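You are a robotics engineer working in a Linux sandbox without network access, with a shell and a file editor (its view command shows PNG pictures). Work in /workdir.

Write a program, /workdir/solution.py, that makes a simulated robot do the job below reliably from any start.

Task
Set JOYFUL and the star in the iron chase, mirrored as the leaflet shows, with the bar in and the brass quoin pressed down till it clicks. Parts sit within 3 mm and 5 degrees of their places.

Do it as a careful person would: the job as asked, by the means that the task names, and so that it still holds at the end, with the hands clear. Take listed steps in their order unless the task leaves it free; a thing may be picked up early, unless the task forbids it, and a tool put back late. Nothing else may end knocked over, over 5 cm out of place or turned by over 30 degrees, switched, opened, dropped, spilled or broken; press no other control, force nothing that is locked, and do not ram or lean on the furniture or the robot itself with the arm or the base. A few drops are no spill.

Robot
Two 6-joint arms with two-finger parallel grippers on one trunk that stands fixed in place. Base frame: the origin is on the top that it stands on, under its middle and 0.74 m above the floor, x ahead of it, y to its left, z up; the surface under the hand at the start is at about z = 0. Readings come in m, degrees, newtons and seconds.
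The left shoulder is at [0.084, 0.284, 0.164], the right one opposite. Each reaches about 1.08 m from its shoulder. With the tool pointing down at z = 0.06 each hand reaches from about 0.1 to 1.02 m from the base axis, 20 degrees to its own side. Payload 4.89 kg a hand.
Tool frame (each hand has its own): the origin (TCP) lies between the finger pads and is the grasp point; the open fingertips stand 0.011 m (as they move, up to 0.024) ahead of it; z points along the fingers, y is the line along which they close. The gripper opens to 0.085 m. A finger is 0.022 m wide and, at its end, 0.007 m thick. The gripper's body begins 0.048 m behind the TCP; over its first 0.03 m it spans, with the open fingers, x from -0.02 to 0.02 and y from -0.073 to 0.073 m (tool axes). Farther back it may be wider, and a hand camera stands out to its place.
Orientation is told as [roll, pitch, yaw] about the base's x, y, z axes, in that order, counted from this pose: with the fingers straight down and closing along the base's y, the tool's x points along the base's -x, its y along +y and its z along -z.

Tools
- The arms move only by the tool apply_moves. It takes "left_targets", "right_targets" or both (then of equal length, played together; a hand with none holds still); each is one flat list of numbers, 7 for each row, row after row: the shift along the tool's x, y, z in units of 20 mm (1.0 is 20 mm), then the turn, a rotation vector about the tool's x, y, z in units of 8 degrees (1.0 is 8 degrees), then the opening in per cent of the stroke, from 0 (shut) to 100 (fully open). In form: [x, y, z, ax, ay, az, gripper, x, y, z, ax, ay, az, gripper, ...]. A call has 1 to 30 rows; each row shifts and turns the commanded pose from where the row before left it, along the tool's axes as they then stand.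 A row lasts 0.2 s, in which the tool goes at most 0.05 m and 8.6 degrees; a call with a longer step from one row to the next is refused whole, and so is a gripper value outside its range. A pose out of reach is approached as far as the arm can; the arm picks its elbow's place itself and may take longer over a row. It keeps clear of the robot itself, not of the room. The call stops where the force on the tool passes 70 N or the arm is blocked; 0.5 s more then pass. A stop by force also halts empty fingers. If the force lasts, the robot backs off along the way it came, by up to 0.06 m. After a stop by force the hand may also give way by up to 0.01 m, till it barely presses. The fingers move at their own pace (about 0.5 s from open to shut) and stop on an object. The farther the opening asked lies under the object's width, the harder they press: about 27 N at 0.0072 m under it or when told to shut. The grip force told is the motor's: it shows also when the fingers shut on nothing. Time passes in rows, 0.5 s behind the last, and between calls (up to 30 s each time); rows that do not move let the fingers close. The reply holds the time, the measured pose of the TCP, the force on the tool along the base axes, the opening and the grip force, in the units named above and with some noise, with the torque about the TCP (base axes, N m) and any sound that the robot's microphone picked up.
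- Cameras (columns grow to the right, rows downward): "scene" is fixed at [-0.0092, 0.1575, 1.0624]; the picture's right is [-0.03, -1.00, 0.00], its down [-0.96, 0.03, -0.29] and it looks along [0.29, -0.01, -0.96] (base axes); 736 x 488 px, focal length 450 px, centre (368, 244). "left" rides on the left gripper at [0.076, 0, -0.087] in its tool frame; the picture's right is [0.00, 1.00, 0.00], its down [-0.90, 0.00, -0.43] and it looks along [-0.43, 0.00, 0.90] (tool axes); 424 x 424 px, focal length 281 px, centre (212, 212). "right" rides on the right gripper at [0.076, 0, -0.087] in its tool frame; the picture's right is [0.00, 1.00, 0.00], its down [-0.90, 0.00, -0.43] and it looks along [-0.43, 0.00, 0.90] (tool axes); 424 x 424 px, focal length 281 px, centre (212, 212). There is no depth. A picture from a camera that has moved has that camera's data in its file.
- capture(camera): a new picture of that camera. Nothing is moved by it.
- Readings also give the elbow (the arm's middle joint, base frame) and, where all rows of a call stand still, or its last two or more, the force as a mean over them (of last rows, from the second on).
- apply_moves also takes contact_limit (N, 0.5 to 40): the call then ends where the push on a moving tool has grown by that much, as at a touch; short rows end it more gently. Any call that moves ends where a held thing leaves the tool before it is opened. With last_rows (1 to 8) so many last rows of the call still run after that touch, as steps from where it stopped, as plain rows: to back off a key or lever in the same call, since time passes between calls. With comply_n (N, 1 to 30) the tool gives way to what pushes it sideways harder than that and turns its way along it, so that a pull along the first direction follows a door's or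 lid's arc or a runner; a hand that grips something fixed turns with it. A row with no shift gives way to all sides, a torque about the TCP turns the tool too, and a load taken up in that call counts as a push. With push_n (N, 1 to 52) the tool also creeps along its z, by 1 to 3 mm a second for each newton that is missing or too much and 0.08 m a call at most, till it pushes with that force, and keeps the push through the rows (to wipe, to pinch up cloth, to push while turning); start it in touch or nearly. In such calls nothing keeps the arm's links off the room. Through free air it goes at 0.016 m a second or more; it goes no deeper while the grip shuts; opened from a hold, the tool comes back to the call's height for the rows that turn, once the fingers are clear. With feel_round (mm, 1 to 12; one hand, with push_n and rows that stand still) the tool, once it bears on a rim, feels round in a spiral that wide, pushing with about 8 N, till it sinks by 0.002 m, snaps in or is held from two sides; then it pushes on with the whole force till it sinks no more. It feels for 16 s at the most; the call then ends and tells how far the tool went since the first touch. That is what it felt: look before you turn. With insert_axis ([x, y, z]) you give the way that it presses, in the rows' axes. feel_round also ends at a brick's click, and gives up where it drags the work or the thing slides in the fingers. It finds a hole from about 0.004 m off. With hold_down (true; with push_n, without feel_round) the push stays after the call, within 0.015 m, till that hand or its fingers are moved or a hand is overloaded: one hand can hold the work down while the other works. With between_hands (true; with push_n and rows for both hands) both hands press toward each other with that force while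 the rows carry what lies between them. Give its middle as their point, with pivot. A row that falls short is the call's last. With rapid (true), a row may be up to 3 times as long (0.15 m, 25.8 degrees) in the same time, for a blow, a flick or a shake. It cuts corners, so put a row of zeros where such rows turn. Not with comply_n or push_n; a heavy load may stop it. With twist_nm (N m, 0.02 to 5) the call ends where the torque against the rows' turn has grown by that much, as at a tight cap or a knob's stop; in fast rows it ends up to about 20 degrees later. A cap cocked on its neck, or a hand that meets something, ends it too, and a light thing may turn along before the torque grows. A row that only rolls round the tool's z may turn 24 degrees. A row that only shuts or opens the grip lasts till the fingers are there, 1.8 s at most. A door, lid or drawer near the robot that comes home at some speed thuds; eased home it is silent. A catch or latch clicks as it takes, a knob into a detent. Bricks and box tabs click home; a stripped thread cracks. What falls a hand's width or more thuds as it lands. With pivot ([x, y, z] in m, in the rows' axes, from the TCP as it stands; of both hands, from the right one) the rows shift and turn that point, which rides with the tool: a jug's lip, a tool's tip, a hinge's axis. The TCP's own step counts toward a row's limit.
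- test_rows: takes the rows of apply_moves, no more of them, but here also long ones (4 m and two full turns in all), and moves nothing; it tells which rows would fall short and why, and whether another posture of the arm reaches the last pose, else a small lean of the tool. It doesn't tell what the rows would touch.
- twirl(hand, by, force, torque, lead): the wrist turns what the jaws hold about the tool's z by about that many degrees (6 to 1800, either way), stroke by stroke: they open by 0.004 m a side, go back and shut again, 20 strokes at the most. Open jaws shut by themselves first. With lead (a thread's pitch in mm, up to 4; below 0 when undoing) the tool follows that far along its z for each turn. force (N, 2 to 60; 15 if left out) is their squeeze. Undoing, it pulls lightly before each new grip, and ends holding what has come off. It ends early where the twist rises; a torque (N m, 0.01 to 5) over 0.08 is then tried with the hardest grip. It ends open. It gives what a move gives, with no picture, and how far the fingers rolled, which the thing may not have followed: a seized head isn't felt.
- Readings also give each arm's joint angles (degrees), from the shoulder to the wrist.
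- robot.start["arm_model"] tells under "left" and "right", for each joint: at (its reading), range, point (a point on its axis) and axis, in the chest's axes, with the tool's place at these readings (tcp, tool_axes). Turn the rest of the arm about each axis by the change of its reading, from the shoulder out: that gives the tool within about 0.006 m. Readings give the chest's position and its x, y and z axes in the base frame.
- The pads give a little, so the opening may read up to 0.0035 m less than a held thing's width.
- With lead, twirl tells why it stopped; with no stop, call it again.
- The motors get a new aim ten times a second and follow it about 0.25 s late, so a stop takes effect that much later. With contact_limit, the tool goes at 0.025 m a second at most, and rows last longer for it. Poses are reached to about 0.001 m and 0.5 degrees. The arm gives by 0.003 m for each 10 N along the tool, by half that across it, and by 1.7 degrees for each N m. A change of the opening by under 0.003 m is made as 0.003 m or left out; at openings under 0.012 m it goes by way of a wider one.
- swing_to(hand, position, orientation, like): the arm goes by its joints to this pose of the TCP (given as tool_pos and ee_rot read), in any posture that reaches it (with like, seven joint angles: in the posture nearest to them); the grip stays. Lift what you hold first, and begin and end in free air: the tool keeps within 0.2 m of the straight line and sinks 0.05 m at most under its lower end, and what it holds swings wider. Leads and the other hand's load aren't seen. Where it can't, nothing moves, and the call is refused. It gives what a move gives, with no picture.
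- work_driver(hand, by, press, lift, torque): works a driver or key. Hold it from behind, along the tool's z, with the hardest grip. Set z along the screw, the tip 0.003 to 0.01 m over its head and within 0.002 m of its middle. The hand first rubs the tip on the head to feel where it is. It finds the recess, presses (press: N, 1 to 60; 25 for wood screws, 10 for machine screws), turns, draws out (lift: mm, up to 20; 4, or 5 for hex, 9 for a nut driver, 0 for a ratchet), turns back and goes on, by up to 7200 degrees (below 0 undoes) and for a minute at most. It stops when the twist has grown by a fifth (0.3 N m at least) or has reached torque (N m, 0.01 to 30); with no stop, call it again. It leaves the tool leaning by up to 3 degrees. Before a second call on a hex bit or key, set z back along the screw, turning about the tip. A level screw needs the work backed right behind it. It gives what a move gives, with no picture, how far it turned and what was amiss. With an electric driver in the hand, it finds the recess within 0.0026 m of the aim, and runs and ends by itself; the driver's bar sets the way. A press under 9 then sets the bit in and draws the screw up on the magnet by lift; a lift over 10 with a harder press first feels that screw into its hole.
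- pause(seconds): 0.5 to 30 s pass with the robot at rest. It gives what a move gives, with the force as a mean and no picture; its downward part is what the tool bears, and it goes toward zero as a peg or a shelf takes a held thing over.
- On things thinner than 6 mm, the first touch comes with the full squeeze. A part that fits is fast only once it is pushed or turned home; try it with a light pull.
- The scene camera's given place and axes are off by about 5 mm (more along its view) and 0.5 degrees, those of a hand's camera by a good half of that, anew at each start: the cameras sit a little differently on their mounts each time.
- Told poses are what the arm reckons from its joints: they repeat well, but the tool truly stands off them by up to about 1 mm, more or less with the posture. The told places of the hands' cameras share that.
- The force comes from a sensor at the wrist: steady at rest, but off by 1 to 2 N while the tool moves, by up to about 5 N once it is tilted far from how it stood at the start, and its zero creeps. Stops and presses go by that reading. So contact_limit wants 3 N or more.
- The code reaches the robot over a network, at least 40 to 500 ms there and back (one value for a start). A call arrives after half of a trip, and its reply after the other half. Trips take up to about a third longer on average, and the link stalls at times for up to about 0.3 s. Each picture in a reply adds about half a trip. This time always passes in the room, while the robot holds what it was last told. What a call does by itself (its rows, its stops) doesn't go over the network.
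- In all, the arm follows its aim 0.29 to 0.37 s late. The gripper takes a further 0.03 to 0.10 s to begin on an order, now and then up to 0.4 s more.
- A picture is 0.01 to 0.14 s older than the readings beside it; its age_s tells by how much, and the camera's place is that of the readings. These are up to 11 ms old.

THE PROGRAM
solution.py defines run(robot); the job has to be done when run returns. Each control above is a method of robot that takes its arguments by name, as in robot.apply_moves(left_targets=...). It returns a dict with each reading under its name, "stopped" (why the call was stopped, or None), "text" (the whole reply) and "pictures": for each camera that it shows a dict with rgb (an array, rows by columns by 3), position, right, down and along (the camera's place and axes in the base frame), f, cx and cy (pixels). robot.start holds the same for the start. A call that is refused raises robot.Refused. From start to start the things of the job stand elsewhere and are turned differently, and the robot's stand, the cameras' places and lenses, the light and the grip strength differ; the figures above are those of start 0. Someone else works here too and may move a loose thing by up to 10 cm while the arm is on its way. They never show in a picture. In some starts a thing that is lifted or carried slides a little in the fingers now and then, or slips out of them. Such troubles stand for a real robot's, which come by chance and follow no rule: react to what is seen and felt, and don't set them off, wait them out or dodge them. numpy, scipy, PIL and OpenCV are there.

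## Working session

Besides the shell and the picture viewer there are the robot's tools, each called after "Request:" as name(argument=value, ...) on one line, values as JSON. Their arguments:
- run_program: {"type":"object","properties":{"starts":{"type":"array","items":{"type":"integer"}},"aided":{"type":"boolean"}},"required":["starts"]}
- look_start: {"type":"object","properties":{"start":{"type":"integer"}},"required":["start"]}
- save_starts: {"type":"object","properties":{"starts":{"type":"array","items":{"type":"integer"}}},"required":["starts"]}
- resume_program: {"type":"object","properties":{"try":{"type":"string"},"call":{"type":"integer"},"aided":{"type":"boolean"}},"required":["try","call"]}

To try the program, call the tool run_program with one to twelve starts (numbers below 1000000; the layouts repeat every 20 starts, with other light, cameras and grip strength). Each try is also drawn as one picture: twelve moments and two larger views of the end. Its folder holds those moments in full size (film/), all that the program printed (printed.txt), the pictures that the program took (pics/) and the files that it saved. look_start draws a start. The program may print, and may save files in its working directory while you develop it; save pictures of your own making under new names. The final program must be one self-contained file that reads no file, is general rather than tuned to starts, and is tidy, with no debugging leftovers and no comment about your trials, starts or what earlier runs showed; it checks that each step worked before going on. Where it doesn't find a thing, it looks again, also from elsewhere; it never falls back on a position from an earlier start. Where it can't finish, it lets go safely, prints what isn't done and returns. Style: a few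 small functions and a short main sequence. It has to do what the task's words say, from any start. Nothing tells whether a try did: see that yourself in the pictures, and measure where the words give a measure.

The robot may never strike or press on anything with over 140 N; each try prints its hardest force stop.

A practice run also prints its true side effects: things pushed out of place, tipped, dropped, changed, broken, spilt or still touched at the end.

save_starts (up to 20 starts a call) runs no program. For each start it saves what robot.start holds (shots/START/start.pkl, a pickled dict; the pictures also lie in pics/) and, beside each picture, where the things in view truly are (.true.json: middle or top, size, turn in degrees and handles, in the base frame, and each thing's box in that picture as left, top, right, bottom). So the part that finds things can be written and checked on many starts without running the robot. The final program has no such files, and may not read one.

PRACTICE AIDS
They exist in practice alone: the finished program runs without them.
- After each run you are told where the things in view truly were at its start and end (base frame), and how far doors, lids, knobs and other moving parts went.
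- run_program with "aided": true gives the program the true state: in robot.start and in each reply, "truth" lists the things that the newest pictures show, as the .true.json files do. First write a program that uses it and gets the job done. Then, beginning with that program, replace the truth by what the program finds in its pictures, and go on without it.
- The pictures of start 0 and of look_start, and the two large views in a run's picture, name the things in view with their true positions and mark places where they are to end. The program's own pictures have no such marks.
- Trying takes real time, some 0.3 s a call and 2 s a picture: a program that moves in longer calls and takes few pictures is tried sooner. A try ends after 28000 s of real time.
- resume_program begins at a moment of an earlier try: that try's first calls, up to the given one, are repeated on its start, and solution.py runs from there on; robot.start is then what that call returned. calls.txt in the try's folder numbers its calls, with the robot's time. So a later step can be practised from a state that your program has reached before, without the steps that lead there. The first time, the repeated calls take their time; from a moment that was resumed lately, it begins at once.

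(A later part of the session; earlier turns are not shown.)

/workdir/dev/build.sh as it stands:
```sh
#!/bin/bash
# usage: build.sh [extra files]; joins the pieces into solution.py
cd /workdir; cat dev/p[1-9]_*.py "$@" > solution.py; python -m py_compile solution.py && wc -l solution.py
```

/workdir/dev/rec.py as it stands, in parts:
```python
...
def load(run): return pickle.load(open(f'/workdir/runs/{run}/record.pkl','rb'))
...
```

Request:
run_program(starts=[3000,3012,3013,3014,3015,3016,3017,3018,3020,3021,3022,3023])

```text
start 3000: the program ran to its end; ended at 618 s after 386 calls; force stops 0; side effects: none; picture: runs/055_start3000/film.png
truly, at the start (base frame, m): letter j block middle [0.296, 0.043, 0.02], turned 55.0 degrees; letter o block middle [0.399, -0.26, 0.016], turned -177.0 degrees; letter y block middle [0.138, 0.179, 0.018], turned -121.0 degrees; letter f block middle [0.249, -0.22, 0.02], turned -99.0 degrees; letter u block middle [0.265, 0.2, 0.02], turned -113.0 degrees; letter l block middle [0.364, 0.115, 0.02], turned -70.0 degrees; star block middle [0.28, 0.115, 0.02], turned -60.0 degrees; spacing bar middle [0.353, -0.025, 0.017], turned -90.0 degrees; brass quoin middle [0.319, -0.088, 0.019], turned 83.0 degrees; greeting in type leaflet middle [0.54, 0.027, 0.133], turned -94.0 degrees; envelope pack middle [0.57, 0.465, 0.01], turned -83.0 degrees; letterpress board middle [0.265, -0.025, 0.004], turned -90.0 degrees; jute twine middle [0.58, -0.455, 0.037], turned 90.0 degrees; iron chase middle [0.215, -0.025, 0.017], turned -90.0 degrees
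truly, at the end (base frame, m): letter j block middle [0.233, -0.107, 0.025], turned -90.0 degrees; letter o block middle [0.234, -0.083, 0.025], turned -90.0 degrees; letter y block middle [0.234, -0.055, 0.025], turned -90.0 degrees; letter f block middle [0.234, -0.03, 0.025], turned -90.0 degrees; letter u block middle [0.234, -0.005, 0.025], turned -90.0 degrees; letter l block middle [0.234, 0.02, 0.025], turned -90.0 degrees; star block middle [0.234, 0.047, 0.025], turned -90.0 degrees; spacing bar middle [0.209, -0.026, 0.022], turned -90.0 degrees; brass quoin middle [0.19, -0.025, 0.024], turned 90.0 degrees; jute twine middle [0.58, -0.455, 0.037], turned 90.0 degrees
Setback: the right arm did not get there: stopped in row 6 (right hand): the held thing left the tool; the commanded pose is now the measured one.
Done: all is set and the quoin is home.

start 3012: the program ran to its end; ended at 735 s after 421 calls; force stops 0; side effects: none; picture: runs/055_start3012/film.png
truly, at the start (base frame, m): letter j block middle [0.404, 0.082, 0.02], turned -78.0 degrees; letter o block middle [0.21, -0.359, 0.02], turned -125.0 degrees; letter y block middle [0.209, 0.058, 0.02], turned 80.0 degrees; letter f block middle [0.434, -0.315, 0.02], turned -14.0 degrees; letter u block middle [0.208, 0.115, 0.02], turned -69.0 degrees; letter l block middle [0.351, -0.269, 0.02], turned 164.0 degrees; star block middle [0.352, -0.066, 0.02], turned 168.0 degrees; spacing bar middle [0.418, -0.168, 0.017], turned -74.0 degrees; brass quoin middle [0.409, 0.016, 0.019], turned 172.0 degrees; greeting in type leaflet middle [0.603, -0.053, 0.133], turned -93.0 degrees; envelope pack middle [0.62, 0.365, 0.01], turned -83.0 degrees; letterpress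 board middle [0.315, -0.125, 0.004], turned -90.0 degrees; jute twine middle [0.63, -0.555, 0.037], turned 90.0 degrees; iron chase middle [0.265, -0.125, 0.017], turned -90.0 degrees
truly, at the end (base frame, m): letter j block middle [0.284, -0.207, 0.025], turned -90.0 degrees; letter o block middle [0.284, -0.182, 0.025], turned -90.0 degrees; letter y block middle [0.284, -0.154, 0.025], turned -90.0 degrees; letter f block middle [0.284, -0.13, 0.025], turned -90.0 degrees; letter u block middle [0.284, -0.105, 0.025], turned -90.0 degrees; letter l block middle [0.284, -0.08, 0.025], turned -90.0 degrees; star block middle [0.284, -0.053, 0.025], turned -90.0 degrees; spacing bar middle [0.259, -0.126, 0.022], turned -90.0 degrees; brass quoin middle [0.24, -0.125, 0.024], turned 90.0 degrees; greeting in type leaflet middle [0.603, -0.053, 0.133], turned -93.0 degrees
Setback: the right arm did not get there: stopped in row 6 (right hand): the held thing left the tool; the commanded pose is now the measured one.
Done: all is set and the quoin is home.

start 3013: the program ran to its end; ended at 511 s after 342 calls; force stops 1, the hardest at 70 N; side effects: none; picture: runs/055_start3013/film.png
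truly, at the start (base frame, m): letter j block middle [0.314, 0.154, 0.02], turned 125.0 degrees; letter o block middle [0.44, -0.266, 0.019], turned -151.0 degrees; letter y block middle [0.231, 0.128, 0.02], turned -143.0 degrees; letter f block middle [0.362, -0.113, 0.02], turned 25.0 degrees; letter u block middle [0.223, 0.181, 0.02], turned -84.0 degrees; letter l block middle [0.418, -0.171, 0.02], turned 149.0 degrees; star block middle [0.409, 0.112, 0.02], turned 132.0 degrees; spacing bar middle [0.403, -0.025, 0.017], turned -90.0 degrees; brass quoin middle [0.341, 0.013, 0.019], turned -85.0 degrees; greeting in type leaflet middle [0.587, -0.001, 0.133], turned -97.0 degrees; letterpress board middle [0.315, -0.025, 0.004], turned -90.0 degrees; iron chase middle [0.265, -0.025, 0.017], turned -90.0 degrees; envelope pack middle [0.62, 0.465, 0.01], turned -83.0 degrees
truly, at the end (base frame, m): letter j block middle [0.284, -0.107, 0.025], turned -90.0 degrees; letter o block middle [0.284, -0.082, 0.025], turned -90.0 degrees; letter y block middle [0.284, -0.054, 0.025], turned -90.0 degrees; letter f block middle [0.284, -0.03, 0.025], turned -90.0 degrees; letter u block middle [0.284, -0.004, 0.025], turned -90.0 degrees; letter l block middle [0.284, 0.02, 0.025], turned -90.0 degrees; star block middle [0.284, 0.047, 0.025], turned -90.0 degrees; spacing bar middle [0.259, -0.025, 0.022], turned -90.0 degrees; brass quoin middle [0.24, -0.025, 0.024], turned -90.0 degrees
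Done: all is set and the quoin is home.

start 3014: the program ran to its end; ended at 640 s after 452 calls; force stops 0; side effects: none; picture: runs/055_start3014/film.png
truly, at the start (base frame, m): letter j block middle [0.414, -0.162, 0.02], turned -11.0 degrees; letter o block middle [0.222, -0.285, 0.02], turned -32.0 degrees; letter y block middle [0.185, 0.062, 0.017], turned 46.0 degrees; letter f block middle [0.362, -0.283, 0.02], turned 45.0 degrees; letter u block middle [0.294, 0.17, 0.02], turned 93.0 degrees; letter l block middle [0.364, -0.228, 0.02], turned 72.0 degrees; star block middle [0.392, 0.061, 0.02], turned 176.0 degrees; spacing bar middle [0.454, -0.267, 0.009], turned 93.0 degrees; brass quoin middle [0.315, 0.07, 0.019], turned -16.0 degrees; greeting in type leaflet middle [0.601, -0.076, 0.133], turned -90.0 degrees; envelope pack middle [0.62, 0.415, 0.01], turned -83.0 degrees; jute twine middle [0.63, -0.505, 0.037], turned 90.0 degrees; letterpress board middle [0.315, -0.075, 0.004], turned -90.0 degrees
truly, at the end (base frame, m): letter j block middle [0.284, -0.157, 0.025], turned -90.0 degrees; letter o block middle [0.284, -0.132, 0.025], turned -90.0 degrees; letter y block middle [0.284, -0.104, 0.025], turned -90.0 degrees; letter f block middle [0.284, -0.08, 0.025], turned -90.0 degrees; letter u block middle [0.284, -0.055, 0.025], turned -90.0 degrees; letter l block middle [0.284, -0.03, 0.025], turned -90.0 degrees; star block middle [0.284, -0.002, 0.025], turned -90.0 degrees; spacing bar middle [0.258, -0.075, 0.022], turned 90.0 degrees; brass quoin middle [0.24, -0.075, 0.024], turned -90.0 degrees; greeting in type leaflet middle [0.601, -0.076, 0.133], turned -90.0 degrees
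Setback: the right arm did not get there: stopped in row 11 (right hand): the held thing left the tool; the commanded pose is now the measured one.
Setback: the left arm did not get there: stopped in row 16 (left hand): the held thing left the tool; the commanded pose is now the measured one.
Done: all is set and the quoin is home.

start 3015: the program ran to its end; ended at 595 s after 370 calls; force stops 0; side effects: none; picture: runs/055_start3015/film.png
truly, at the start (base frame, m): letter j block middle [0.353, 0.079, 0.02], turned 7.0 degrees; letter o block middle [0.255, -0.356, 0.02], turned -22.0 degrees; letter y block middle [0.21, 0.123, 0.02], turned 25.0 degrees; letter f block middle [0.325, -0.34, 0.02], turned -10.0 degrees; letter u block middle [0.42, 0.15, 0.016], turned -77.0 degrees; letter l block middle [0.388, -0.313, 0.02], turned 29.0 degrees; star block middle [0.364, 0.027, 0.02], turned -175.0 degrees; spacing bar middle [0.403, -0.125, 0.017], turned -90.0 degrees; brass quoin middle [0.34, -0.22, 0.019], turned 92.0 degrees; greeting in type leaflet middle [0.576, -0.07, 0.133], turned -93.0 degrees; envelope pack middle [0.62, 0.365, 0.01], turned -83.0 degrees; jute twine middle [0.63, -0.555, 0.037], turned 90.0 degrees; letterpress board middle [0.315, -0.125, 0.004], turned -90.0 degrees; iron chase middle [0.265, -0.125, 0.017], turned -90.0 degrees
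truly, at the end (base frame, m): letter j block middle [0.284, -0.207, 0.025], turned -90.0 degrees; letter o block middle [0.284, -0.182, 0.025], turned 90.0 degrees; letter y block middle [0.284, -0.154, 0.025], turned -90.0 degrees; letter f block middle [0.284, -0.13, 0.025], turned -90.0 degrees; letter u block middle [0.284, -0.105, 0.025], turned -90.0 degrees; letter l block middle [0.284, -0.08, 0.025], turned -90.0 degrees; star block middle [0.284, -0.053, 0.025], turned -90.0 degrees; spacing bar middle [0.259, -0.126, 0.022], turned -90.0 degrees; brass quoin middle [0.24, -0.125, 0.024], turned 90.0 degrees; greeting in type leaflet middle [0.576, -0.07, 0.133], turned -93.0 degrees; envelope pack middle [0.62, 0.365, 0.01], turned -83.0 degrees
Setback: the fingers did not close on J.
Done: all is set and the quoin is home.

start 3016: the program ran to its end; ended at 460 s after 346 calls; force stops 0; side effects: none; picture: runs/055_start3016/film.png
truly, at the start (base frame, m): letter j block middle [0.342, 0.174, 0.02], turned 179.0 degrees; letter o block middle [0.25, -0.267, 0.02], turned -85.0 degrees; letter y block middle [0.205, 0.125, 0.02], turned 168.0 degrees; letter f block middle [0.432, -0.204, 0.02], turned -28.0 degrees; letter u block middle [0.221, 0.203, 0.02], turned -41.0 degrees; letter l block middle [0.303, -0.164, 0.02], turned -94.0 degrees; star block middle [0.355, 0.096, 0.02], turned 46.0 degrees; spacing bar middle [0.403, -0.025, 0.017], turned -90.0 degrees; brass quoin middle [0.351, -0.025, 0.019], turned -90.0 degrees; greeting in type leaflet middle [0.576, 0.048, 0.133], turned -93.0 degrees; envelope pack middle [0.62, 0.465, 0.01], turned -83.0 degrees; letterpress board middle [0.315, -0.025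, 0.004], turned -90.0 degrees; iron chase middle [0.265, -0.025, 0.017], turned -90.0 degrees
truly, at the end (base frame, m): letter j block middle [0.284, -0.107, 0.025], turned -90.0 degrees; letter o block middle [0.284, -0.082, 0.025], turned -90.0 degrees; letter y block middle [0.284, -0.054, 0.025], turned -90.0 degrees; letter f block middle [0.284, -0.03, 0.025], turned -90.0 degrees; letter u block middle [0.284, -0.005, 0.025], turned -90.0 degrees; letter l block middle [0.284, 0.02, 0.025], turned -90.0 degrees; star block middle [0.284, 0.047, 0.025], turned -90.0 degrees; spacing bar middle [0.259, -0.025, 0.022], turned -90.0 degrees; brass quoin middle [0.24, -0.025, 0.024], turned -90.0 degrees; greeting in type leaflet middle [0.576, 0.048, 0.133], turned -93.0 degrees
Done: all is set and the quoin is home.

start 3017: the program ran to its end; ended at 497 s after 341 calls; force stops 0; side effects: none; picture: runs/055_start3017/film.png
truly, at the start (base frame, m): letter j block middle [0.365, -0.027, 0.02], turned 168.0 degrees; letter o block middle [0.408, -0.334, 0.02], turned -163.0 degrees; letter y block middle [0.245, 0.07, 0.02], turned 80.0 degrees; letter f block middle [0.362, -0.097, 0.02], turned -91.0 degrees; letter u block middle [0.315, 0.175, 0.02], turned -44.0 degrees; letter l block middle [0.422, -0.27, 0.02], turned -34.0 degrees; star block middle [0.359, 0.037, 0.02], turned 94.0 degrees; spacing bar middle [0.403, -0.075, 0.017], turned -90.0 degrees; brass quoin middle [0.312, 0.1, 0.019], turned 90.0 degrees; greeting in type leaflet middle [0.569, 0.032, 0.133], turned -91.0 degrees; envelope pack middle [0.62, 0.415, 0.01], turned -83.0 degrees; jute twine middle [0.63, -0.505, 0.037], turned 90.0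 degrees
truly, at the end (base frame, m): letter j block middle [0.283, -0.157, 0.025], turned -90.0 degrees; letter o block middle [0.283, -0.132, 0.025], turned -90.0 degrees; letter y block middle [0.283, -0.104, 0.025], turned -90.0 degrees; letter f block middle [0.283, -0.08, 0.025], turned -90.0 degrees; letter u block middle [0.283, -0.055, 0.025], turned -90.0 degrees; letter l block middle [0.283, -0.03, 0.025], turned -90.0 degrees; star block middle [0.283, -0.003, 0.025], turned -90.0 degrees; spacing bar middle [0.258, -0.076, 0.022], turned -90.0 degrees; brass quoin middle [0.24, -0.075, 0.024], turned 90.0 degrees; greeting in type leaflet middle [0.569, 0.032, 0.133], turned -91.0 degrees
Done: all is set and the quoin is home.

start 3018: the program ran to its end; ended at 575 s after 346 calls; force stops 0; side effects: none; picture: runs/055_start3018/film.png
truly, at the start (base frame, m): letter j block middle [0.298, 0.187, 0.02], turned -43.0 degrees; letter o block middle [0.133, -0.185, 0.017], turned -102.0 degrees; letter y block middle [0.158, 0.13, 0.02], turned -157.0 degrees; letter f block middle [0.274, -0.189, 0.02], turned 29.0 degrees; letter u block middle [0.327, 0.247, 0.017], turned 171.0 degrees; letter l block middle [0.297, -0.072, 0.02], turned 86.0 degrees; star block middle [0.326, 0.095, 0.02], turned 88.0 degrees; spacing bar middle [0.353, -0.025, 0.017], turned -90.0 degrees; brass quoin middle [0.383, 0.107, 0.019], turned -143.0 degrees; greeting in type leaflet middle [0.533, -0.061, 0.133], turned -90.0 degrees; envelope pack middle [0.57, 0.465, 0.01], turned -83.0 degrees; letterpress board middle [0.265, -0.025, 0.004], turned -90.0 degrees
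truly, at the end (base frame, m): letter j block middle [0.234, -0.107, 0.025], turned -90.0 degrees; letter o block middle [0.234, -0.083, 0.025], turned -90.0 degrees; letter y block middle [0.234, -0.055, 0.025], turned -90.0 degrees; letter f block middle [0.234, -0.03, 0.025], turned -90.0 degrees; letter u block middle [0.234, -0.005, 0.025], turned -90.0 degrees; letter l block middle [0.234, 0.02, 0.025], turned -90.0 degrees; star block middle [0.234, 0.047, 0.025], turned -90.0 degrees; spacing bar middle [0.209, -0.025, 0.022], turned -90.0 degrees; brass quoin middle [0.19, -0.025, 0.024], turned -90.0 degrees; greeting in type leaflet middle [0.533, -0.061, 0.133], turned -90.0 degrees; jute twine middle [0.58, -0.455, 0.037], turned 90.0 degrees
Done: all is set and the quoin is home.

start 3020: the program ran to its end; ended at 659 s after 416 calls; force stops 0; side effects: none; picture: runs/055_start3020/film.png
truly, at the start (base frame, m): letter j block middle [0.296, 0.043, 0.02], turned 55.0 degrees; letter o block middle [0.399, -0.26, 0.016], turned -177.0 degrees; letter y block middle [0.138, 0.179, 0.018], turned -121.0 degrees; letter f block middle [0.249, -0.22, 0.02], turned -99.0 degrees; letter u block middle [0.265, 0.2, 0.02], turned -113.0 degrees; letter l block middle [0.364, 0.115, 0.02], turned -70.0 degrees; star block middle [0.28, 0.115, 0.02], turned -60.0 degrees; spacing bar middle [0.353, -0.025, 0.017], turned -90.0 degrees; brass quoin middle [0.319, -0.088, 0.019], turned 83.0 degrees; greeting in type leaflet middle [0.54, 0.027, 0.133], turned -94.0 degrees; envelope pack middle [0.57, 0.465, 0.01], turned -83.0 degrees; letterpress board middle [0.265, -0.025, 0.004], turned -90.0 degrees
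truly, at the end (base frame, m): letter j block middle [0.233, -0.107, 0.025], turned -90.0 degrees; letter o block middle [0.233, -0.082, 0.025], turned -90.0 degrees; letter y block middle [0.233, -0.054, 0.025], turned -90.0 degrees; letter f block middle [0.233, -0.03, 0.025], turned -90.0 degrees; letter u block middle [0.233, -0.005, 0.025], turned -90.0 degrees; letter l block middle [0.234, 0.02, 0.025], turned -90.0 degrees; star block middle [0.234, 0.047, 0.025], turned -90.0 degrees; spacing bar middle [0.208, -0.025, 0.022], turned -90.0 degrees; brass quoin middle [0.19, -0.025, 0.024], turned 90.0 degrees; jute twine middle [0.58, -0.455, 0.037], turned 90.0 degrees; greeting in type leaflet middle [0.54, 0.027, 0.133], turned -94.0 degrees
Setback: the right arm did not get there: stopped in row 9 (right hand): the held thing left the tool; the commanded pose is now the measured one.
Setback: the right arm did not get there: stopped in row 5 (right hand): the held thing left the tool; the commanded pose is now the measured one.
Done: all is set and the quoin is home.

start 3021: the program ran to its end; ended at 600 s after 368 calls; force stops 0; side effects: none; picture: runs/055_start3021/film.png
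truly, at the start (base frame, m): letter j block middle [0.366, 0.07, 0.02], turned 32.0 degrees; letter o block middle [0.227, -0.286, 0.02], turned -90.0 degrees; letter y block middle [0.139, 0.092, 0.018], turned -123.0 degrees; letter f block middle [0.322, -0.321, 0.02], turned 59.0 degrees; letter u block middle [0.135, 0.029, 0.017], turned 80.0 degrees; letter l block middle [0.362, -0.242, 0.02], turned 66.0 degrees; star block middle [0.308, 0.01, 0.02], turned 107.0 degrees; spacing bar middle [0.329, -0.125, 0.017], turned -61.0 degrees; brass quoin middle [0.358, 0.01, 0.019], turned 80.0 degrees; greeting in type leaflet middle [0.538, -0.1, 0.133], turned -95.0 degrees; envelope pack middle [0.57, 0.365, 0.01], turned -83.0 degrees; letterpress board middle [0.265, -0.125, 0.004], turned -90.0 degrees; iron chase middle [0.215, -0.125, 0.017], turned -90.0 degrees; jute twine middle [0.58, -0.555, 0.037], turned 90.0 degrees
truly, at the end (base frame, m): letter j block middle [0.234, -0.207, 0.025], turned -90.0 degrees; letter o block middle [0.234, -0.182, 0.025], turned -90.0 degrees; letter y block middle [0.234, -0.154, 0.025], turned -90.0 degrees; letter f block middle [0.234, -0.13, 0.025], turned -90.0 degrees; letter u block middle [0.234, -0.105, 0.025], turned -90.0 degrees; letter l block middle [0.234, -0.08, 0.025], turned -90.0 degrees; star block middle [0.234, -0.053, 0.025], turned -90.0 degrees; spacing bar middle [0.209, -0.125, 0.022], turned -90.0 degrees; brass quoin middle [0.19, -0.125, 0.024], turned 90.0 degrees; greeting in type leaflet middle [0.538, -0.1, 0.133], turned -95.0 degrees; envelope pack middle [0.57, 0.365, 0.01], turned -83.0 degrees
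Done: all is set and the quoin is home.

start 3022: the program ran to its end; ended at 646 s after 371 calls; force stops 0; side effects: none; picture: runs/055_start3022/film.png
truly, at the start (base frame, m): letter j block middle [0.431, -0.001, 0.02], turned 72.0 degrees; letter o block middle [0.184, -0.226, 0.017], turned -90.0 degrees; letter y block middle [0.222, 0.14, 0.02], turned -101.0 degrees; letter f block middle [0.325, -0.24, 0.02], turned -10.0 degrees; letter u block middle [0.403, 0.246, 0.017], turned 31.0 degrees; letter l block middle [0.382, -0.236, 0.02], turned 68.0 degrees; star block middle [0.42, -0.151, 0.02], turned -56.0 degrees; spacing bar middle [0.363, -0.014, 0.017], turned -104.0 degrees; brass quoin middle [0.313, -0.189, 0.019], turned 174.0 degrees; greeting in type leaflet middle [0.606, 0.02, 0.133], turned -88.0 degrees; jute twine middle [0.63, -0.455, 0.037], turned 90.0 degrees; envelope pack middle [0.62, 0.465, 0.01], turned -83.0 degrees; letterpress board middle [0.315, -0.025, 0.004], turned -90.0 degrees; iron chase middle [0.265, -0.025, 0.017], turned -90.0 degrees
truly, at the end (base frame, m): letter j block middle [0.283, -0.107, 0.025], turned -90.0 degrees; letter o block middle [0.283, -0.082, 0.025], turned -90.0 degrees; letter y block middle [0.284, -0.054, 0.025], turned -90.0 degrees; letter f block middle [0.284, -0.03, 0.025], turned -90.0 degrees; letter u block middle [0.284, -0.005, 0.025], turned -90.0 degrees; letter l block middle [0.284, 0.02, 0.025], turned -90.0 degrees; star block middle [0.284, 0.047, 0.025], turned -90.0 degrees; spacing bar middle [0.258, -0.025, 0.022], turned -90.0 degrees; brass quoin middle [0.24, -0.025, 0.024], turned -90.0 degrees
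Setback: the fingers did not close on bar.
Done: all is set and the quoin is home.

start 3023: the program ran to its end; ended at 674 s after 426 calls; force stops 0; side effects: none; picture: runs/055_start3023/film.png
truly, at the start (base frame, m): letter j block middle [0.274, 0.106, 0.02], turned 106.0 degrees; letter o block middle [0.201, 0.064, 0.02], turned -163.0 degrees; letter y block middle [0.352, 0.183, 0.02], turned 30.0 degrees; letter f block middle [0.266, -0.243, 0.02], turned -121.0 degrees; letter u block middle [0.295, 0.182, 0.02], turned 47.0 degrees; letter l block middle [0.362, -0.2, 0.02], turned -128.0 degrees; star block middle [0.371, 0.078, 0.02], turned -180.0 degrees; spacing bar middle [0.394, -0.059, 0.014], turned 97.0 degrees; brass quoin middle [0.301, -0.075, 0.019], turned -90.0 degrees; greeting in type leaflet middle [0.548, -0.01, 0.133], turned -90.0 degrees; envelope pack middle [0.57, 0.415, 0.01], turned -83.0 degrees; letterpress board middle [0.265, -0.075, 0.004], turned -90.0 degrees; iron chase middle [0.215, -0.075, 0.017], turned -90.0 degrees
truly, at the end (base frame, m): letter j block middle [0.233, -0.157, 0.025], turned -90.0 degrees; letter o block middle [0.233, -0.132, 0.025], turned 90.0 degrees; letter y block middle [0.233, -0.104, 0.025], turned -90.0 degrees; letter f block middle [0.233, -0.08, 0.025], turned -90.0 degrees; letter u block middle [0.233, -0.055, 0.025], turned -90.0 degrees; letter l block middle [0.233, -0.03, 0.025], turned -90.0 degrees; star block middle [0.233, -0.003, 0.025], turned -90.0 degrees; spacing bar middle [0.208, -0.076, 0.022], turned 90.0 degrees; brass quoin middle [0.19, -0.075, 0.024], turned -90.0 degrees
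Setback: the right arm did not get there: stopped in row 5 (right hand): the held thing left the tool; the commanded pose is now the measured one.
Setback: the right arm did not get there: stopped in row 8 (right hand): the held thing left the tool; the commanded pose is now the measured one.
Setback: bar has slipped out of the fingers.
Done: all is set and the quoin is home.
```

```bash
cd /workdir; tail -32 runs/055_start3013/calls.txt | tr '\n' ';'; echo; tail -30 runs/055_start3016/calls.txt | tr '\n' ';'; echo; grep -h "^ *[0-9]* press" runs/04[56]*/log.txt | cut -c1-150 | head -40; cat > dev/x_tell.py <<'EOF'


def run(robot):
    print('\n'.join(l for l in robot.start['text'].splitlines() if not l.startswith(('chest', 'left_j', 'right_j'))))
EOF
bash dev/build.sh dev/x_tell.py
```

```text
311 460.7 s apply_moves;312 463.5 s apply_moves;313 464.9 s apply_moves;314 466.9 s apply_moves;315 468.5 s apply_moves;316 470.8 s apply_moves;317 472.2 s pause;318 472.4 s capture;319 474.0 s apply_moves;320 474.3 s test_rows;321 480.1 s apply_moves;322 483.3 s apply_moves;323 485.7 s apply_moves;324 488.0 s apply_moves;325 489.8 s apply_moves;326 490.1 s test_rows;327 493.0 s apply_moves;328 494.2 s pause;329 494.4 s capture;330 494.7 s test_rows;331 496.9 s apply_moves;332 498.1 s pause;333 498.5 s capture;334 498.8 s test_rows;335 500.9 s apply_moves;336 502.1 s pause;337 502.3 s capture;338 504.6 s apply_moves;339 505.6 s apply_moves;340 506.6 s apply_moves;341 506.8 s test_rows;342 510.8 s apply_moves;
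317 419.8 s apply_moves;318 421.4 s apply_moves;319 422.4 s apply_moves;320 424.6 s apply_moves;321 425.6 s pause;322 425.7 s capture;323 427.1 s apply_moves;324 427.2 s test_rows;325 432.8 s apply_moves;326 435.8 s apply_moves;327 438.1 s apply_moves;328 440.3 s apply_moves;329 441.7 s apply_moves;330 441.8 s test_rows;331 444.6 s apply_moves;332 445.6 s pause;333 445.7 s capture;334 445.8 s test_rows;335 447.8 s apply_moves;336 448.8 s pause;337 448.9 s capture;338 449.0 s test_rows;339 451.0 s apply_moves;340 452.0 s pause;341 452.1 s capture;342 454.1 s apply_moves;343 454.9 s apply_moves;344 455.8 s apply_moves;345 455.9 s test_rows;346 459.7 s apply_moves;
 595 press 20 33.9 [-3.6  5.4 19.5] True None
 694 press 20 34.300000000000004 [-4.  -4.5 20. ] True None
 572 press 20 34.4 [-2.6 -4.5 16.2] True None
 686 press 20 33.9 [-3.5 -5.1 20.7] True None
 561 press 20 33.9 [-5.2 -2.7 19.9] True None
 633 press 20 34.1 [-2.9 -3.4 20.3] True None
 702 press 20 34.1 [-3.7 -4.2 19. ] True None
 770 press 20 33.6 [-3.6  3.5 18.4] True None
 665 press 20 34.1 [-3.6 -2.9 19.3] True None
1150 press 20 33.800000000000004 [-4.7 -4.2 22.4] True None
 919 press 20 33.9 [-3.3 -4.5 20.5] True None
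 515 press 20 33.6 [-6.7 -4.4 20.3] True None
 747 press 20 33.6 [-3.5 -2.5 19.2] True None
 577 press 20 33.800000000000004 [-3.  -4.4 19. ] True None
 488 press 20 34.2 [-2.7  4.4 19.5] True None
 534 press 20 34.300000000000004 [-3.9 -2.6 18.7] True None
 555 press 20 33.800000000000004 [-3.1 -3.2 18.4] True None
 634 press 20 34.0 [-4.4 -4.  19.1] True None
 557 press 20 34.300000000000004 [-2.7 -4.  19.8] True None
 556 press 20 34.0 [-3.7  5.3 19.8] True None
1935 solution.py
```

Request:
resume_program(try="055_start3013", call=321)

```text
start 3013: the program ran to its end; ended at 480 s after 0 calls; force stops 1, the hardest at 70 N; side effects: none; picture: runs/056_start3013/film.png
truly, at the start (base frame, m): letter j block middle [0.314, 0.154, 0.02], turned 125.0 degrees; letter o block middle [0.44, -0.266, 0.019], turned -151.0 degrees; letter y block middle [0.231, 0.128, 0.02], turned -143.0 degrees; letter f block middle [0.362, -0.113, 0.02], turned 25.0 degrees; letter u block middle [0.223, 0.181, 0.02], turned -84.0 degrees; letter l block middle [0.418, -0.171, 0.02], turned 149.0 degrees; star block middle [0.409, 0.112, 0.02], turned 132.0 degrees; spacing bar middle [0.403, -0.025, 0.017], turned -90.0 degrees; brass quoin middle [0.341, 0.013, 0.019], turned -85.0 degrees; greeting in type leaflet middle [0.587, -0.001, 0.133], turned -97.0 degrees; letterpress board middle [0.315, -0.025, 0.004], turned -90.0 degrees; iron chase middle [0.265, -0.025, 0.017], turned -90.0 degrees; envelope pack middle [0.62, 0.465, 0.01], turned -83.0 degrees
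truly, at the end (base frame, m): letter j block middle [0.283, -0.107, 0.025], turned -90.0 degrees; letter o block middle [0.284, -0.082, 0.025], turned -90.0 degrees; letter y block middle [0.284, -0.054, 0.025], turned -90.0 degrees; letter u block middle [0.284, -0.004, 0.025], turned -90.0 degrees; letter l block middle [0.284, 0.02, 0.025], turned -90.0 degrees; star block middle [0.284, 0.047, 0.025], turned -90.0 degrees; spacing bar middle [0.259, -0.025, 0.022], turned -90.0 degrees; brass quoin middle [0.24, -0.025, 0.025], turned -90.0 degrees; iron chase middle [0.265, -0.025, 0.017], turned -90.0 degrees; letterpress board middle [0.315, -0.025, 0.004], turned -90.0 degrees; greeting in type leaflet middle [0.587, -0.001, 0.133], turned -97.0 degrees
time: 480.1
left_tool_pos: [0.5599, 0.286, 0.4504]
left_ee_rot: [-0.1, -0.1, -0.1]
left_contact_force: [-0.1, -0.3, 0.8]
left_mean force: [-0.36, 0.01, 0.68]
left_wrist_torque: [0.02, -0.04, 0.0]
left_finger_gap: 0.0852
left_grip_force: 0.2
left_elbow: [0.081, 0.413, 0.5879]
right_tool_pos: [0.2397, -0.0244, 0.0949]
right_ee_rot: [-0.1, 0.0, 0.1]
right_contact_force: [0.6, -0.1, -0.5]
right_mean force: [0.55, 0.06, -0.58]
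right_wrist_torque: [0.02, 0.08, -0.01]
right_finger_gap: 0.0
right_grip_force: 30.8
right_elbow: [0.0639, -0.4051, 0.5889]
right joints allow a turn about the tool's z of: [120.0, -220.0]
stops so far: 1, the hardest at 70 N
```

```bash
cd /workdir; python - <<'EOF'
import json,glob
L=[l.split() for l in open('runs/055_start3013/calls.txt') if l[0].isdigit()]
prev=0;line=[]
pics=sorted(glob.glob('runs/055_start3013/pics/*.json'))
pics=[p for p in pics if not p.split('/')[-1].startswith('000')]
k=0
for l in L:
    t=float(l[1]);n=l[3]
    if n=='apply_moves':line.append('%.1f'%(t-prev))
    if n=='capture':
        j=json.load(open(pics[k]));k+=1
        print(l[0],' '.join(line),'-> cam',[round(x*1000) for x in j['position']]);line=[]
    prev=t
EOF
```

```text
5 1.6 2.4 1.4 2.6 -> cam [67, 93, 1069]
9 3.2 -> cam [426, -16, 394]
15 3.2 5.0 -> cam [271, 98, 191]
19 3.9 -> cam [270, -43, 192]
23 2.0 -> cam [195, 22, 191]
27 3.8 -> cam [271, -145, 190]
33 4.8 4.8 -> cam [266, 96, 190]
37 4.4 -> cam [263, -45, 191]
41 2.2 -> cam [190, 20, 190]
45 3.8 -> cam [266, -146, 190]
50 1.2 3.8 -> cam [430, -192, 387]
54 2.1 -> cam [429, -22, 386]
58 2.2 -> cam [430, 147, 386]
64 1.2 3.9 -> cam [269, 217, 177]
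72 1.7 2.6 1.7 1.8 5.4 -> cam [283, -184, 170]
76 1.9 2.2 -> cam [282, -181, 154]
85 1.6 2.8 1.3 1.6 1.8 1.2 2.3 -> cam [284, -185, 182]
91 1.0 3.2 -> cam [437, -303, 189]
99 1.6 2.7 1.7 1.8 4.0 -> cam [284, -159, 168]
103 2.0 2.0 -> cam [281, -155, 153]
112 1.5 2.6 1.6 1.4 1.9 1.2 2.4 -> cam [284, -158, 182]
118 1.0 3.1 -> cam [173, 84, 178]
126 1.7 2.6 1.8 1.7 3.3 -> cam [283, -128, 172]
131 2.0 1.2 2.1 -> cam [282, -124, 155]
140 1.5 2.6 1.4 1.7 1.8 1.2 2.4 -> cam [285, -127, 184]
146 1.2 2.8 -> cam [292, -145, 178]
154 1.7 2.6 1.8 1.8 4.6 -> cam [283, 49, 170]
158 1.9 2.2 -> cam [281, 52, 154]
167 1.5 2.6 1.6 1.6 1.9 1.2 2.4 -> cam [284, 49, 182]
173 1.0 5.9 -> cam [231, 107, 177]
181 1.7 2.5 1.8 1.8 3.4 -> cam [284, -80, 169]
185 2.0 2.2 -> cam [282, -76, 154]
194 1.6 2.8 1.5 1.4 1.5 1.2 2.4 -> cam [284, -80, 183]
200 1.2 4.4 -> cam [355, -132, 177]
208 1.6 2.6 1.8 1.7 4.4 -> cam [284, -54, 168]
212 2.0 2.2 -> cam [281, -50, 153]
221 1.6 2.6 1.4 1.7 1.8 1.2 2.4 -> cam [284, -55, 182]
227 1.2 4.6 -> cam [357, 170, 177]
235 1.6 2.6 1.8 1.7 4.7 -> cam [284, -29, 170]
239 1.8 2.2 -> cam [283, -26, 154]
248 1.6 2.8 1.6 1.5 1.8 1.6 2.4 -> cam [285, -29, 183]
254 1.2 1.9 -> cam [404, -100, 177]
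262 1.7 2.6 1.2 1.7 2.9 -> cam [217, -102, 165]
266 1.9 2.2 -> cam [217, -100, 149]
277 1.7 2.6 1.6 2.0 1.0 2.4 1.4 1.9 -> cam [282, -101, 154]
286 2.0 3.0 1.1 1.2 1.2 1.2 2.7 -> cam [282, -101, 167]
298 1.6 1.4 2.0 2.7 2.4 1.4 3.8 -> cam [415, 21, 175]
306 1.7 2.6 1.8 1.8 2.6 -> cam [315, -25, 167]
310 1.9 2.1 -> cam [312, -25, 151]
318 1.7 2.8 1.4 2.0 1.6 2.3 -> cam [315, -26, 179]
329 1.6 5.8 3.2 2.4 2.3 1.8 2.9 -> cam [376, -195, 386]
333 2.2 -> cam [376, -25, 386]
337 2.1 -> cam [377, 145, 387]
```

Request:
resume_program(try="055_start3013", call=248)

```text
start 3013: the program ran to its end; ended at 371 s after 0 calls; force stops 0; side effects: none; picture: runs/057_start3013/film.png
truly, at the start (base frame, m): letter j block middle [0.314, 0.154, 0.02], turned 125.0 degrees; letter o block middle [0.44, -0.266, 0.019], turned -151.0 degrees; letter y block middle [0.231, 0.128, 0.02], turned -143.0 degrees; letter f block middle [0.362, -0.113, 0.02], turned 25.0 degrees; letter u block middle [0.223, 0.181, 0.02], turned -84.0 degrees; letter l block middle [0.418, -0.171, 0.02], turned 149.0 degrees; star block middle [0.409, 0.112, 0.02], turned 132.0 degrees; spacing bar middle [0.403, -0.025, 0.017], turned -90.0 degrees; brass quoin middle [0.341, 0.013, 0.019], turned -85.0 degrees; greeting in type leaflet middle [0.587, -0.001, 0.133], turned -97.0 degrees; letterpress board middle [0.315, -0.025, 0.004], turned -90.0 degrees; iron chase middle [0.265, -0.025, 0.017], turned -90.0 degrees; envelope pack middle [0.62, 0.465, 0.01], turned -83.0 degrees
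truly, at the end (base frame, m): letter y block middle [0.284, -0.054, 0.025], turned -90.0 degrees; letter f block middle [0.283, -0.03, 0.025], turned -90.0 degrees; letter u block middle [0.283, -0.005, 0.025], turned -90.0 degrees; letter l block middle [0.283, 0.02, 0.025], turned -90.0 degrees; star block middle [0.283, 0.047, 0.025], turned -90.0 degrees; spacing bar middle [0.403, -0.025, 0.017], turned -90.0 degrees; brass quoin middle [0.341, 0.013, 0.019], turned -85.0 degrees; iron chase middle [0.265, -0.025, 0.017], turned -90.0 degrees; letterpress board middle [0.315, -0.025, 0.004], turned -90.0 degrees; greeting in type leaflet middle [0.587, -0.001, 0.133], turned -97.0 degrees
taken
```

Request:
resume_program(try="055_start3013", call=284)

```text
start 3013: the program ran to its end; ended at 422 s after 0 calls; force stops 1, the hardest at 70 N; side effects: none; picture: runs/058_start3013/film.png
truly, at the start (base frame, m): letter j block middle [0.314, 0.154, 0.02], turned 125.0 degrees; letter o block middle [0.44, -0.266, 0.019], turned -151.0 degrees; letter y block middle [0.231, 0.128, 0.02], turned -143.0 degrees; letter f block middle [0.362, -0.113, 0.02], turned 25.0 degrees; letter u block middle [0.223, 0.181, 0.02], turned -84.0 degrees; letter l block middle [0.418, -0.171, 0.02], turned 149.0 degrees; star block middle [0.409, 0.112, 0.02], turned 132.0 degrees; spacing bar middle [0.403, -0.025, 0.017], turned -90.0 degrees; brass quoin middle [0.341, 0.013, 0.019], turned -85.0 degrees; greeting in type leaflet middle [0.587, -0.001, 0.133], turned -97.0 degrees; letterpress board middle [0.315, -0.025, 0.004], turned -90.0 degrees; iron chase middle [0.265, -0.025, 0.017], turned -90.0 degrees; envelope pack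 middle [0.62, 0.465, 0.01], turned -83.0 degrees
truly, at the end (base frame, m): letter j block middle [0.283, -0.107, 0.025], turned -90.0 degrees; letter o block middle [0.284, -0.082, 0.025], turned -90.0 degrees; letter y block middle [0.284, -0.054, 0.025], turned -90.0 degrees; letter f block middle [0.284, -0.03, 0.025], turned -90.0 degrees; letter u block middle [0.284, -0.004, 0.025], turned -90.0 degrees; letter l block middle [0.284, 0.02, 0.025], turned -90.0 degrees; star block middle [0.284, 0.047, 0.025], turned -90.0 degrees; spacing bar middle [0.259, -0.025, 0.022], turned -90.0 degrees; brass quoin middle [0.341, 0.013, 0.019], turned -85.0 degrees; iron chase middle [0.265, -0.025, 0.017], turned -90.0 degrees; letterpress board middle [0.315, -0.025, 0.004], turned -90.0 degrees; greeting in type leaflet middle [0.587, -0.001, 0.133], turned -97.0 degrees
time: 422.3
left_tool_pos: [0.5599, 0.286, 0.4504]
left_ee_rot: [-0.1, -0.1, -0.1]
left_contact_force: [-0.3, -0.5, 0.7]
left_mean force: [-0.21, -0.15, 0.62]
left_wrist_torque: [0.05, -0.08, -0.01]
left_finger_gap: 0.0852
left_grip_force: 0.2
left_elbow: [0.081, 0.413, 0.5879]
right_tool_pos: [0.2814, -0.0247, 0.0806]
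right_ee_rot: [0.0, 0.1, 89.8]
right_contact_force: [0.8, 0.5, -0.5]
right_mean force: [0.6, 0.08, -0.54]
right_wrist_torque: [-0.09, 0.12, -0.04]
right_finger_gap: 0.0716
right_grip_force: 0.1
right_elbow: [0.0873, -0.3851, 0.587]
right joints allow a turn about the tool's z of: [220.0, -120.0]
stops so far: 1, the hardest at 70 N
```

Request:
resume_program(try="055_start3013", call=271)

```text
start 3013: the program ran to its end; ended at 403 s after 0 calls; force stops 1, the hardest at 70 N; side effects: forme f is still touched; forme u is still touched; picture: runs/059_start3013/film.png
truly, at the start (base frame, m): letter j block middle [0.314, 0.154, 0.02], turned 125.0 degrees; letter o block middle [0.44, -0.266, 0.019], turned -151.0 degrees; letter y block middle [0.231, 0.128, 0.02], turned -143.0 degrees; letter f block middle [0.362, -0.113, 0.02], turned 25.0 degrees; letter u block middle [0.223, 0.181, 0.02], turned -84.0 degrees; letter l block middle [0.418, -0.171, 0.02], turned 149.0 degrees; star block middle [0.409, 0.112, 0.02], turned 132.0 degrees; spacing bar middle [0.403, -0.025, 0.017], turned -90.0 degrees; brass quoin middle [0.341, 0.013, 0.019], turned -85.0 degrees; greeting in type leaflet middle [0.587, -0.001, 0.133], turned -97.0 degrees; letterpress board middle [0.315, -0.025, 0.004], turned -90.0 degrees; iron chase middle [0.265, -0.025, 0.017], turned -90.0 degrees; envelope pack middle [0.62, 0.465, 0.01], turned -83.0 degrees
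truly, at the end (base frame, m): letter j block middle [0.283, -0.107, 0.025], turned -90.0 degrees; letter o block middle [0.283, -0.082, 0.025], turned -90.0 degrees; letter y block middle [0.283, -0.054, 0.025], turned -90.0 degrees; letter f block middle [0.284, -0.03, 0.025], turned -90.0 degrees; letter u block middle [0.284, -0.004, 0.025], turned -90.0 degrees; letter l block middle [0.283, 0.02, 0.025], turned -90.0 degrees; star block middle [0.283, 0.047, 0.025], turned -90.0 degrees; spacing bar middle [0.254, -0.025, 0.022], turned -90.0 degrees; brass quoin middle [0.341, 0.013, 0.019], turned -85.0 degrees; iron chase middle [0.265, -0.025, 0.017], turned -90.0 degrees; letterpress board middle [0.315, -0.025, 0.004], turned -90.0 degrees; greeting in type leaflet middle [0.587, -0.001, 0.133], turned -97.0 degrees
time: 402.6
left_tool_pos: [0.5599, 0.286, 0.4504]
left_ee_rot: [-0.1, -0.1, -0.1]
left_contact_force: [-0.1, -0.2, 0.8]
left_mean force: [-0.4, -0.3, 0.27]
left_wrist_torque: [0.02, -0.03, -0.01]
left_finger_gap: 0.0852
left_grip_force: 0.2
left_elbow: [0.081, 0.413, 0.5879]
right_tool_pos: [0.2433, -0.0246, 0.0523]
right_ee_rot: [-17.9, -0.1, 90.2]
right_contact_force: [0.3, 0.6, 3.6]
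right_mean force: [-0.85, -1.78, 5.2]
right_wrist_torque: [-0.04, 0.18, -0.04]
right_finger_gap: 0.02
right_grip_force: 0.1
right_elbow: [0.0903, -0.3651, 0.584]
right joints allow a turn about the tool's z of: [210.0, -140.0]
stops so far: 1, the hardest at 70 N
stopped in row 1 (right hand): the force on the tool passed its limit at 70 N (the readings are from after the stop); the commanded pose is now the measured one
```

```bash
cd /workdir; sed -n 249,286p runs/055_start3013/calls.txt | tr '\n' ';'
```

```text
249 371.7 s test_rows;250 372.9 s apply_moves;251 373.1 s test_rows;252 375.0 s apply_moves;253 376.2 s pause;254 376.4 s capture;255 378.1 s apply_moves;256 380.7 s apply_moves;257 381.9 s apply_moves;258 383.6 s apply_moves;259 383.9 s test_rows;260 386.8 s apply_moves;261 388.0 s pause;262 388.2 s capture;263 390.1 s apply_moves;264 392.3 s apply_moves;265 393.5 s pause;266 393.7 s capture;267 395.4 s apply_moves;268 398.0 s apply_moves;269 399.6 s apply_moves;270 401.6 s apply_moves;271 402.6 s apply_moves;272 405.0 s apply_moves;273 406.4 s apply_moves;274 406.6 s test_rows;275 408.5 s apply_moves;276 409.7 s pause;277 409.9 s capture;278 411.9 s apply_moves;279 414.9 s apply_moves;280 416.0 s apply_moves;281 417.2 s apply_moves;282 418.4 s apply_moves;283 419.6 s apply_moves;284 422.3 s apply_moves;285 423.5 s pause;286 423.7 s capture;
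```

```bash
cd /workdir; grep -H "passed its limit" runs/*/log.txt runs/*/printed.txt | cut -c1-230; echo; ls runs/*/log.txt | wc -l; for f in $(grep -l "passed its limit" runs/0[2-4]*/log.txt); do echo == $f; grep -B3 -A1 "passed its limit" $f | cut -c1-170; done
```

```text
runs/059_start3013/printed.txt:stopped in row 1 (right hand): the force on the tool passed its limit at 70 N (the readings are from after the stop); the commanded pose is now the measured one

210
```

```bash
cd /workdir; cp tmp/solution_055.py solution.py; cmp solution.py runs/055_start3023/solution.py && echo identical
```

```text
identical
```

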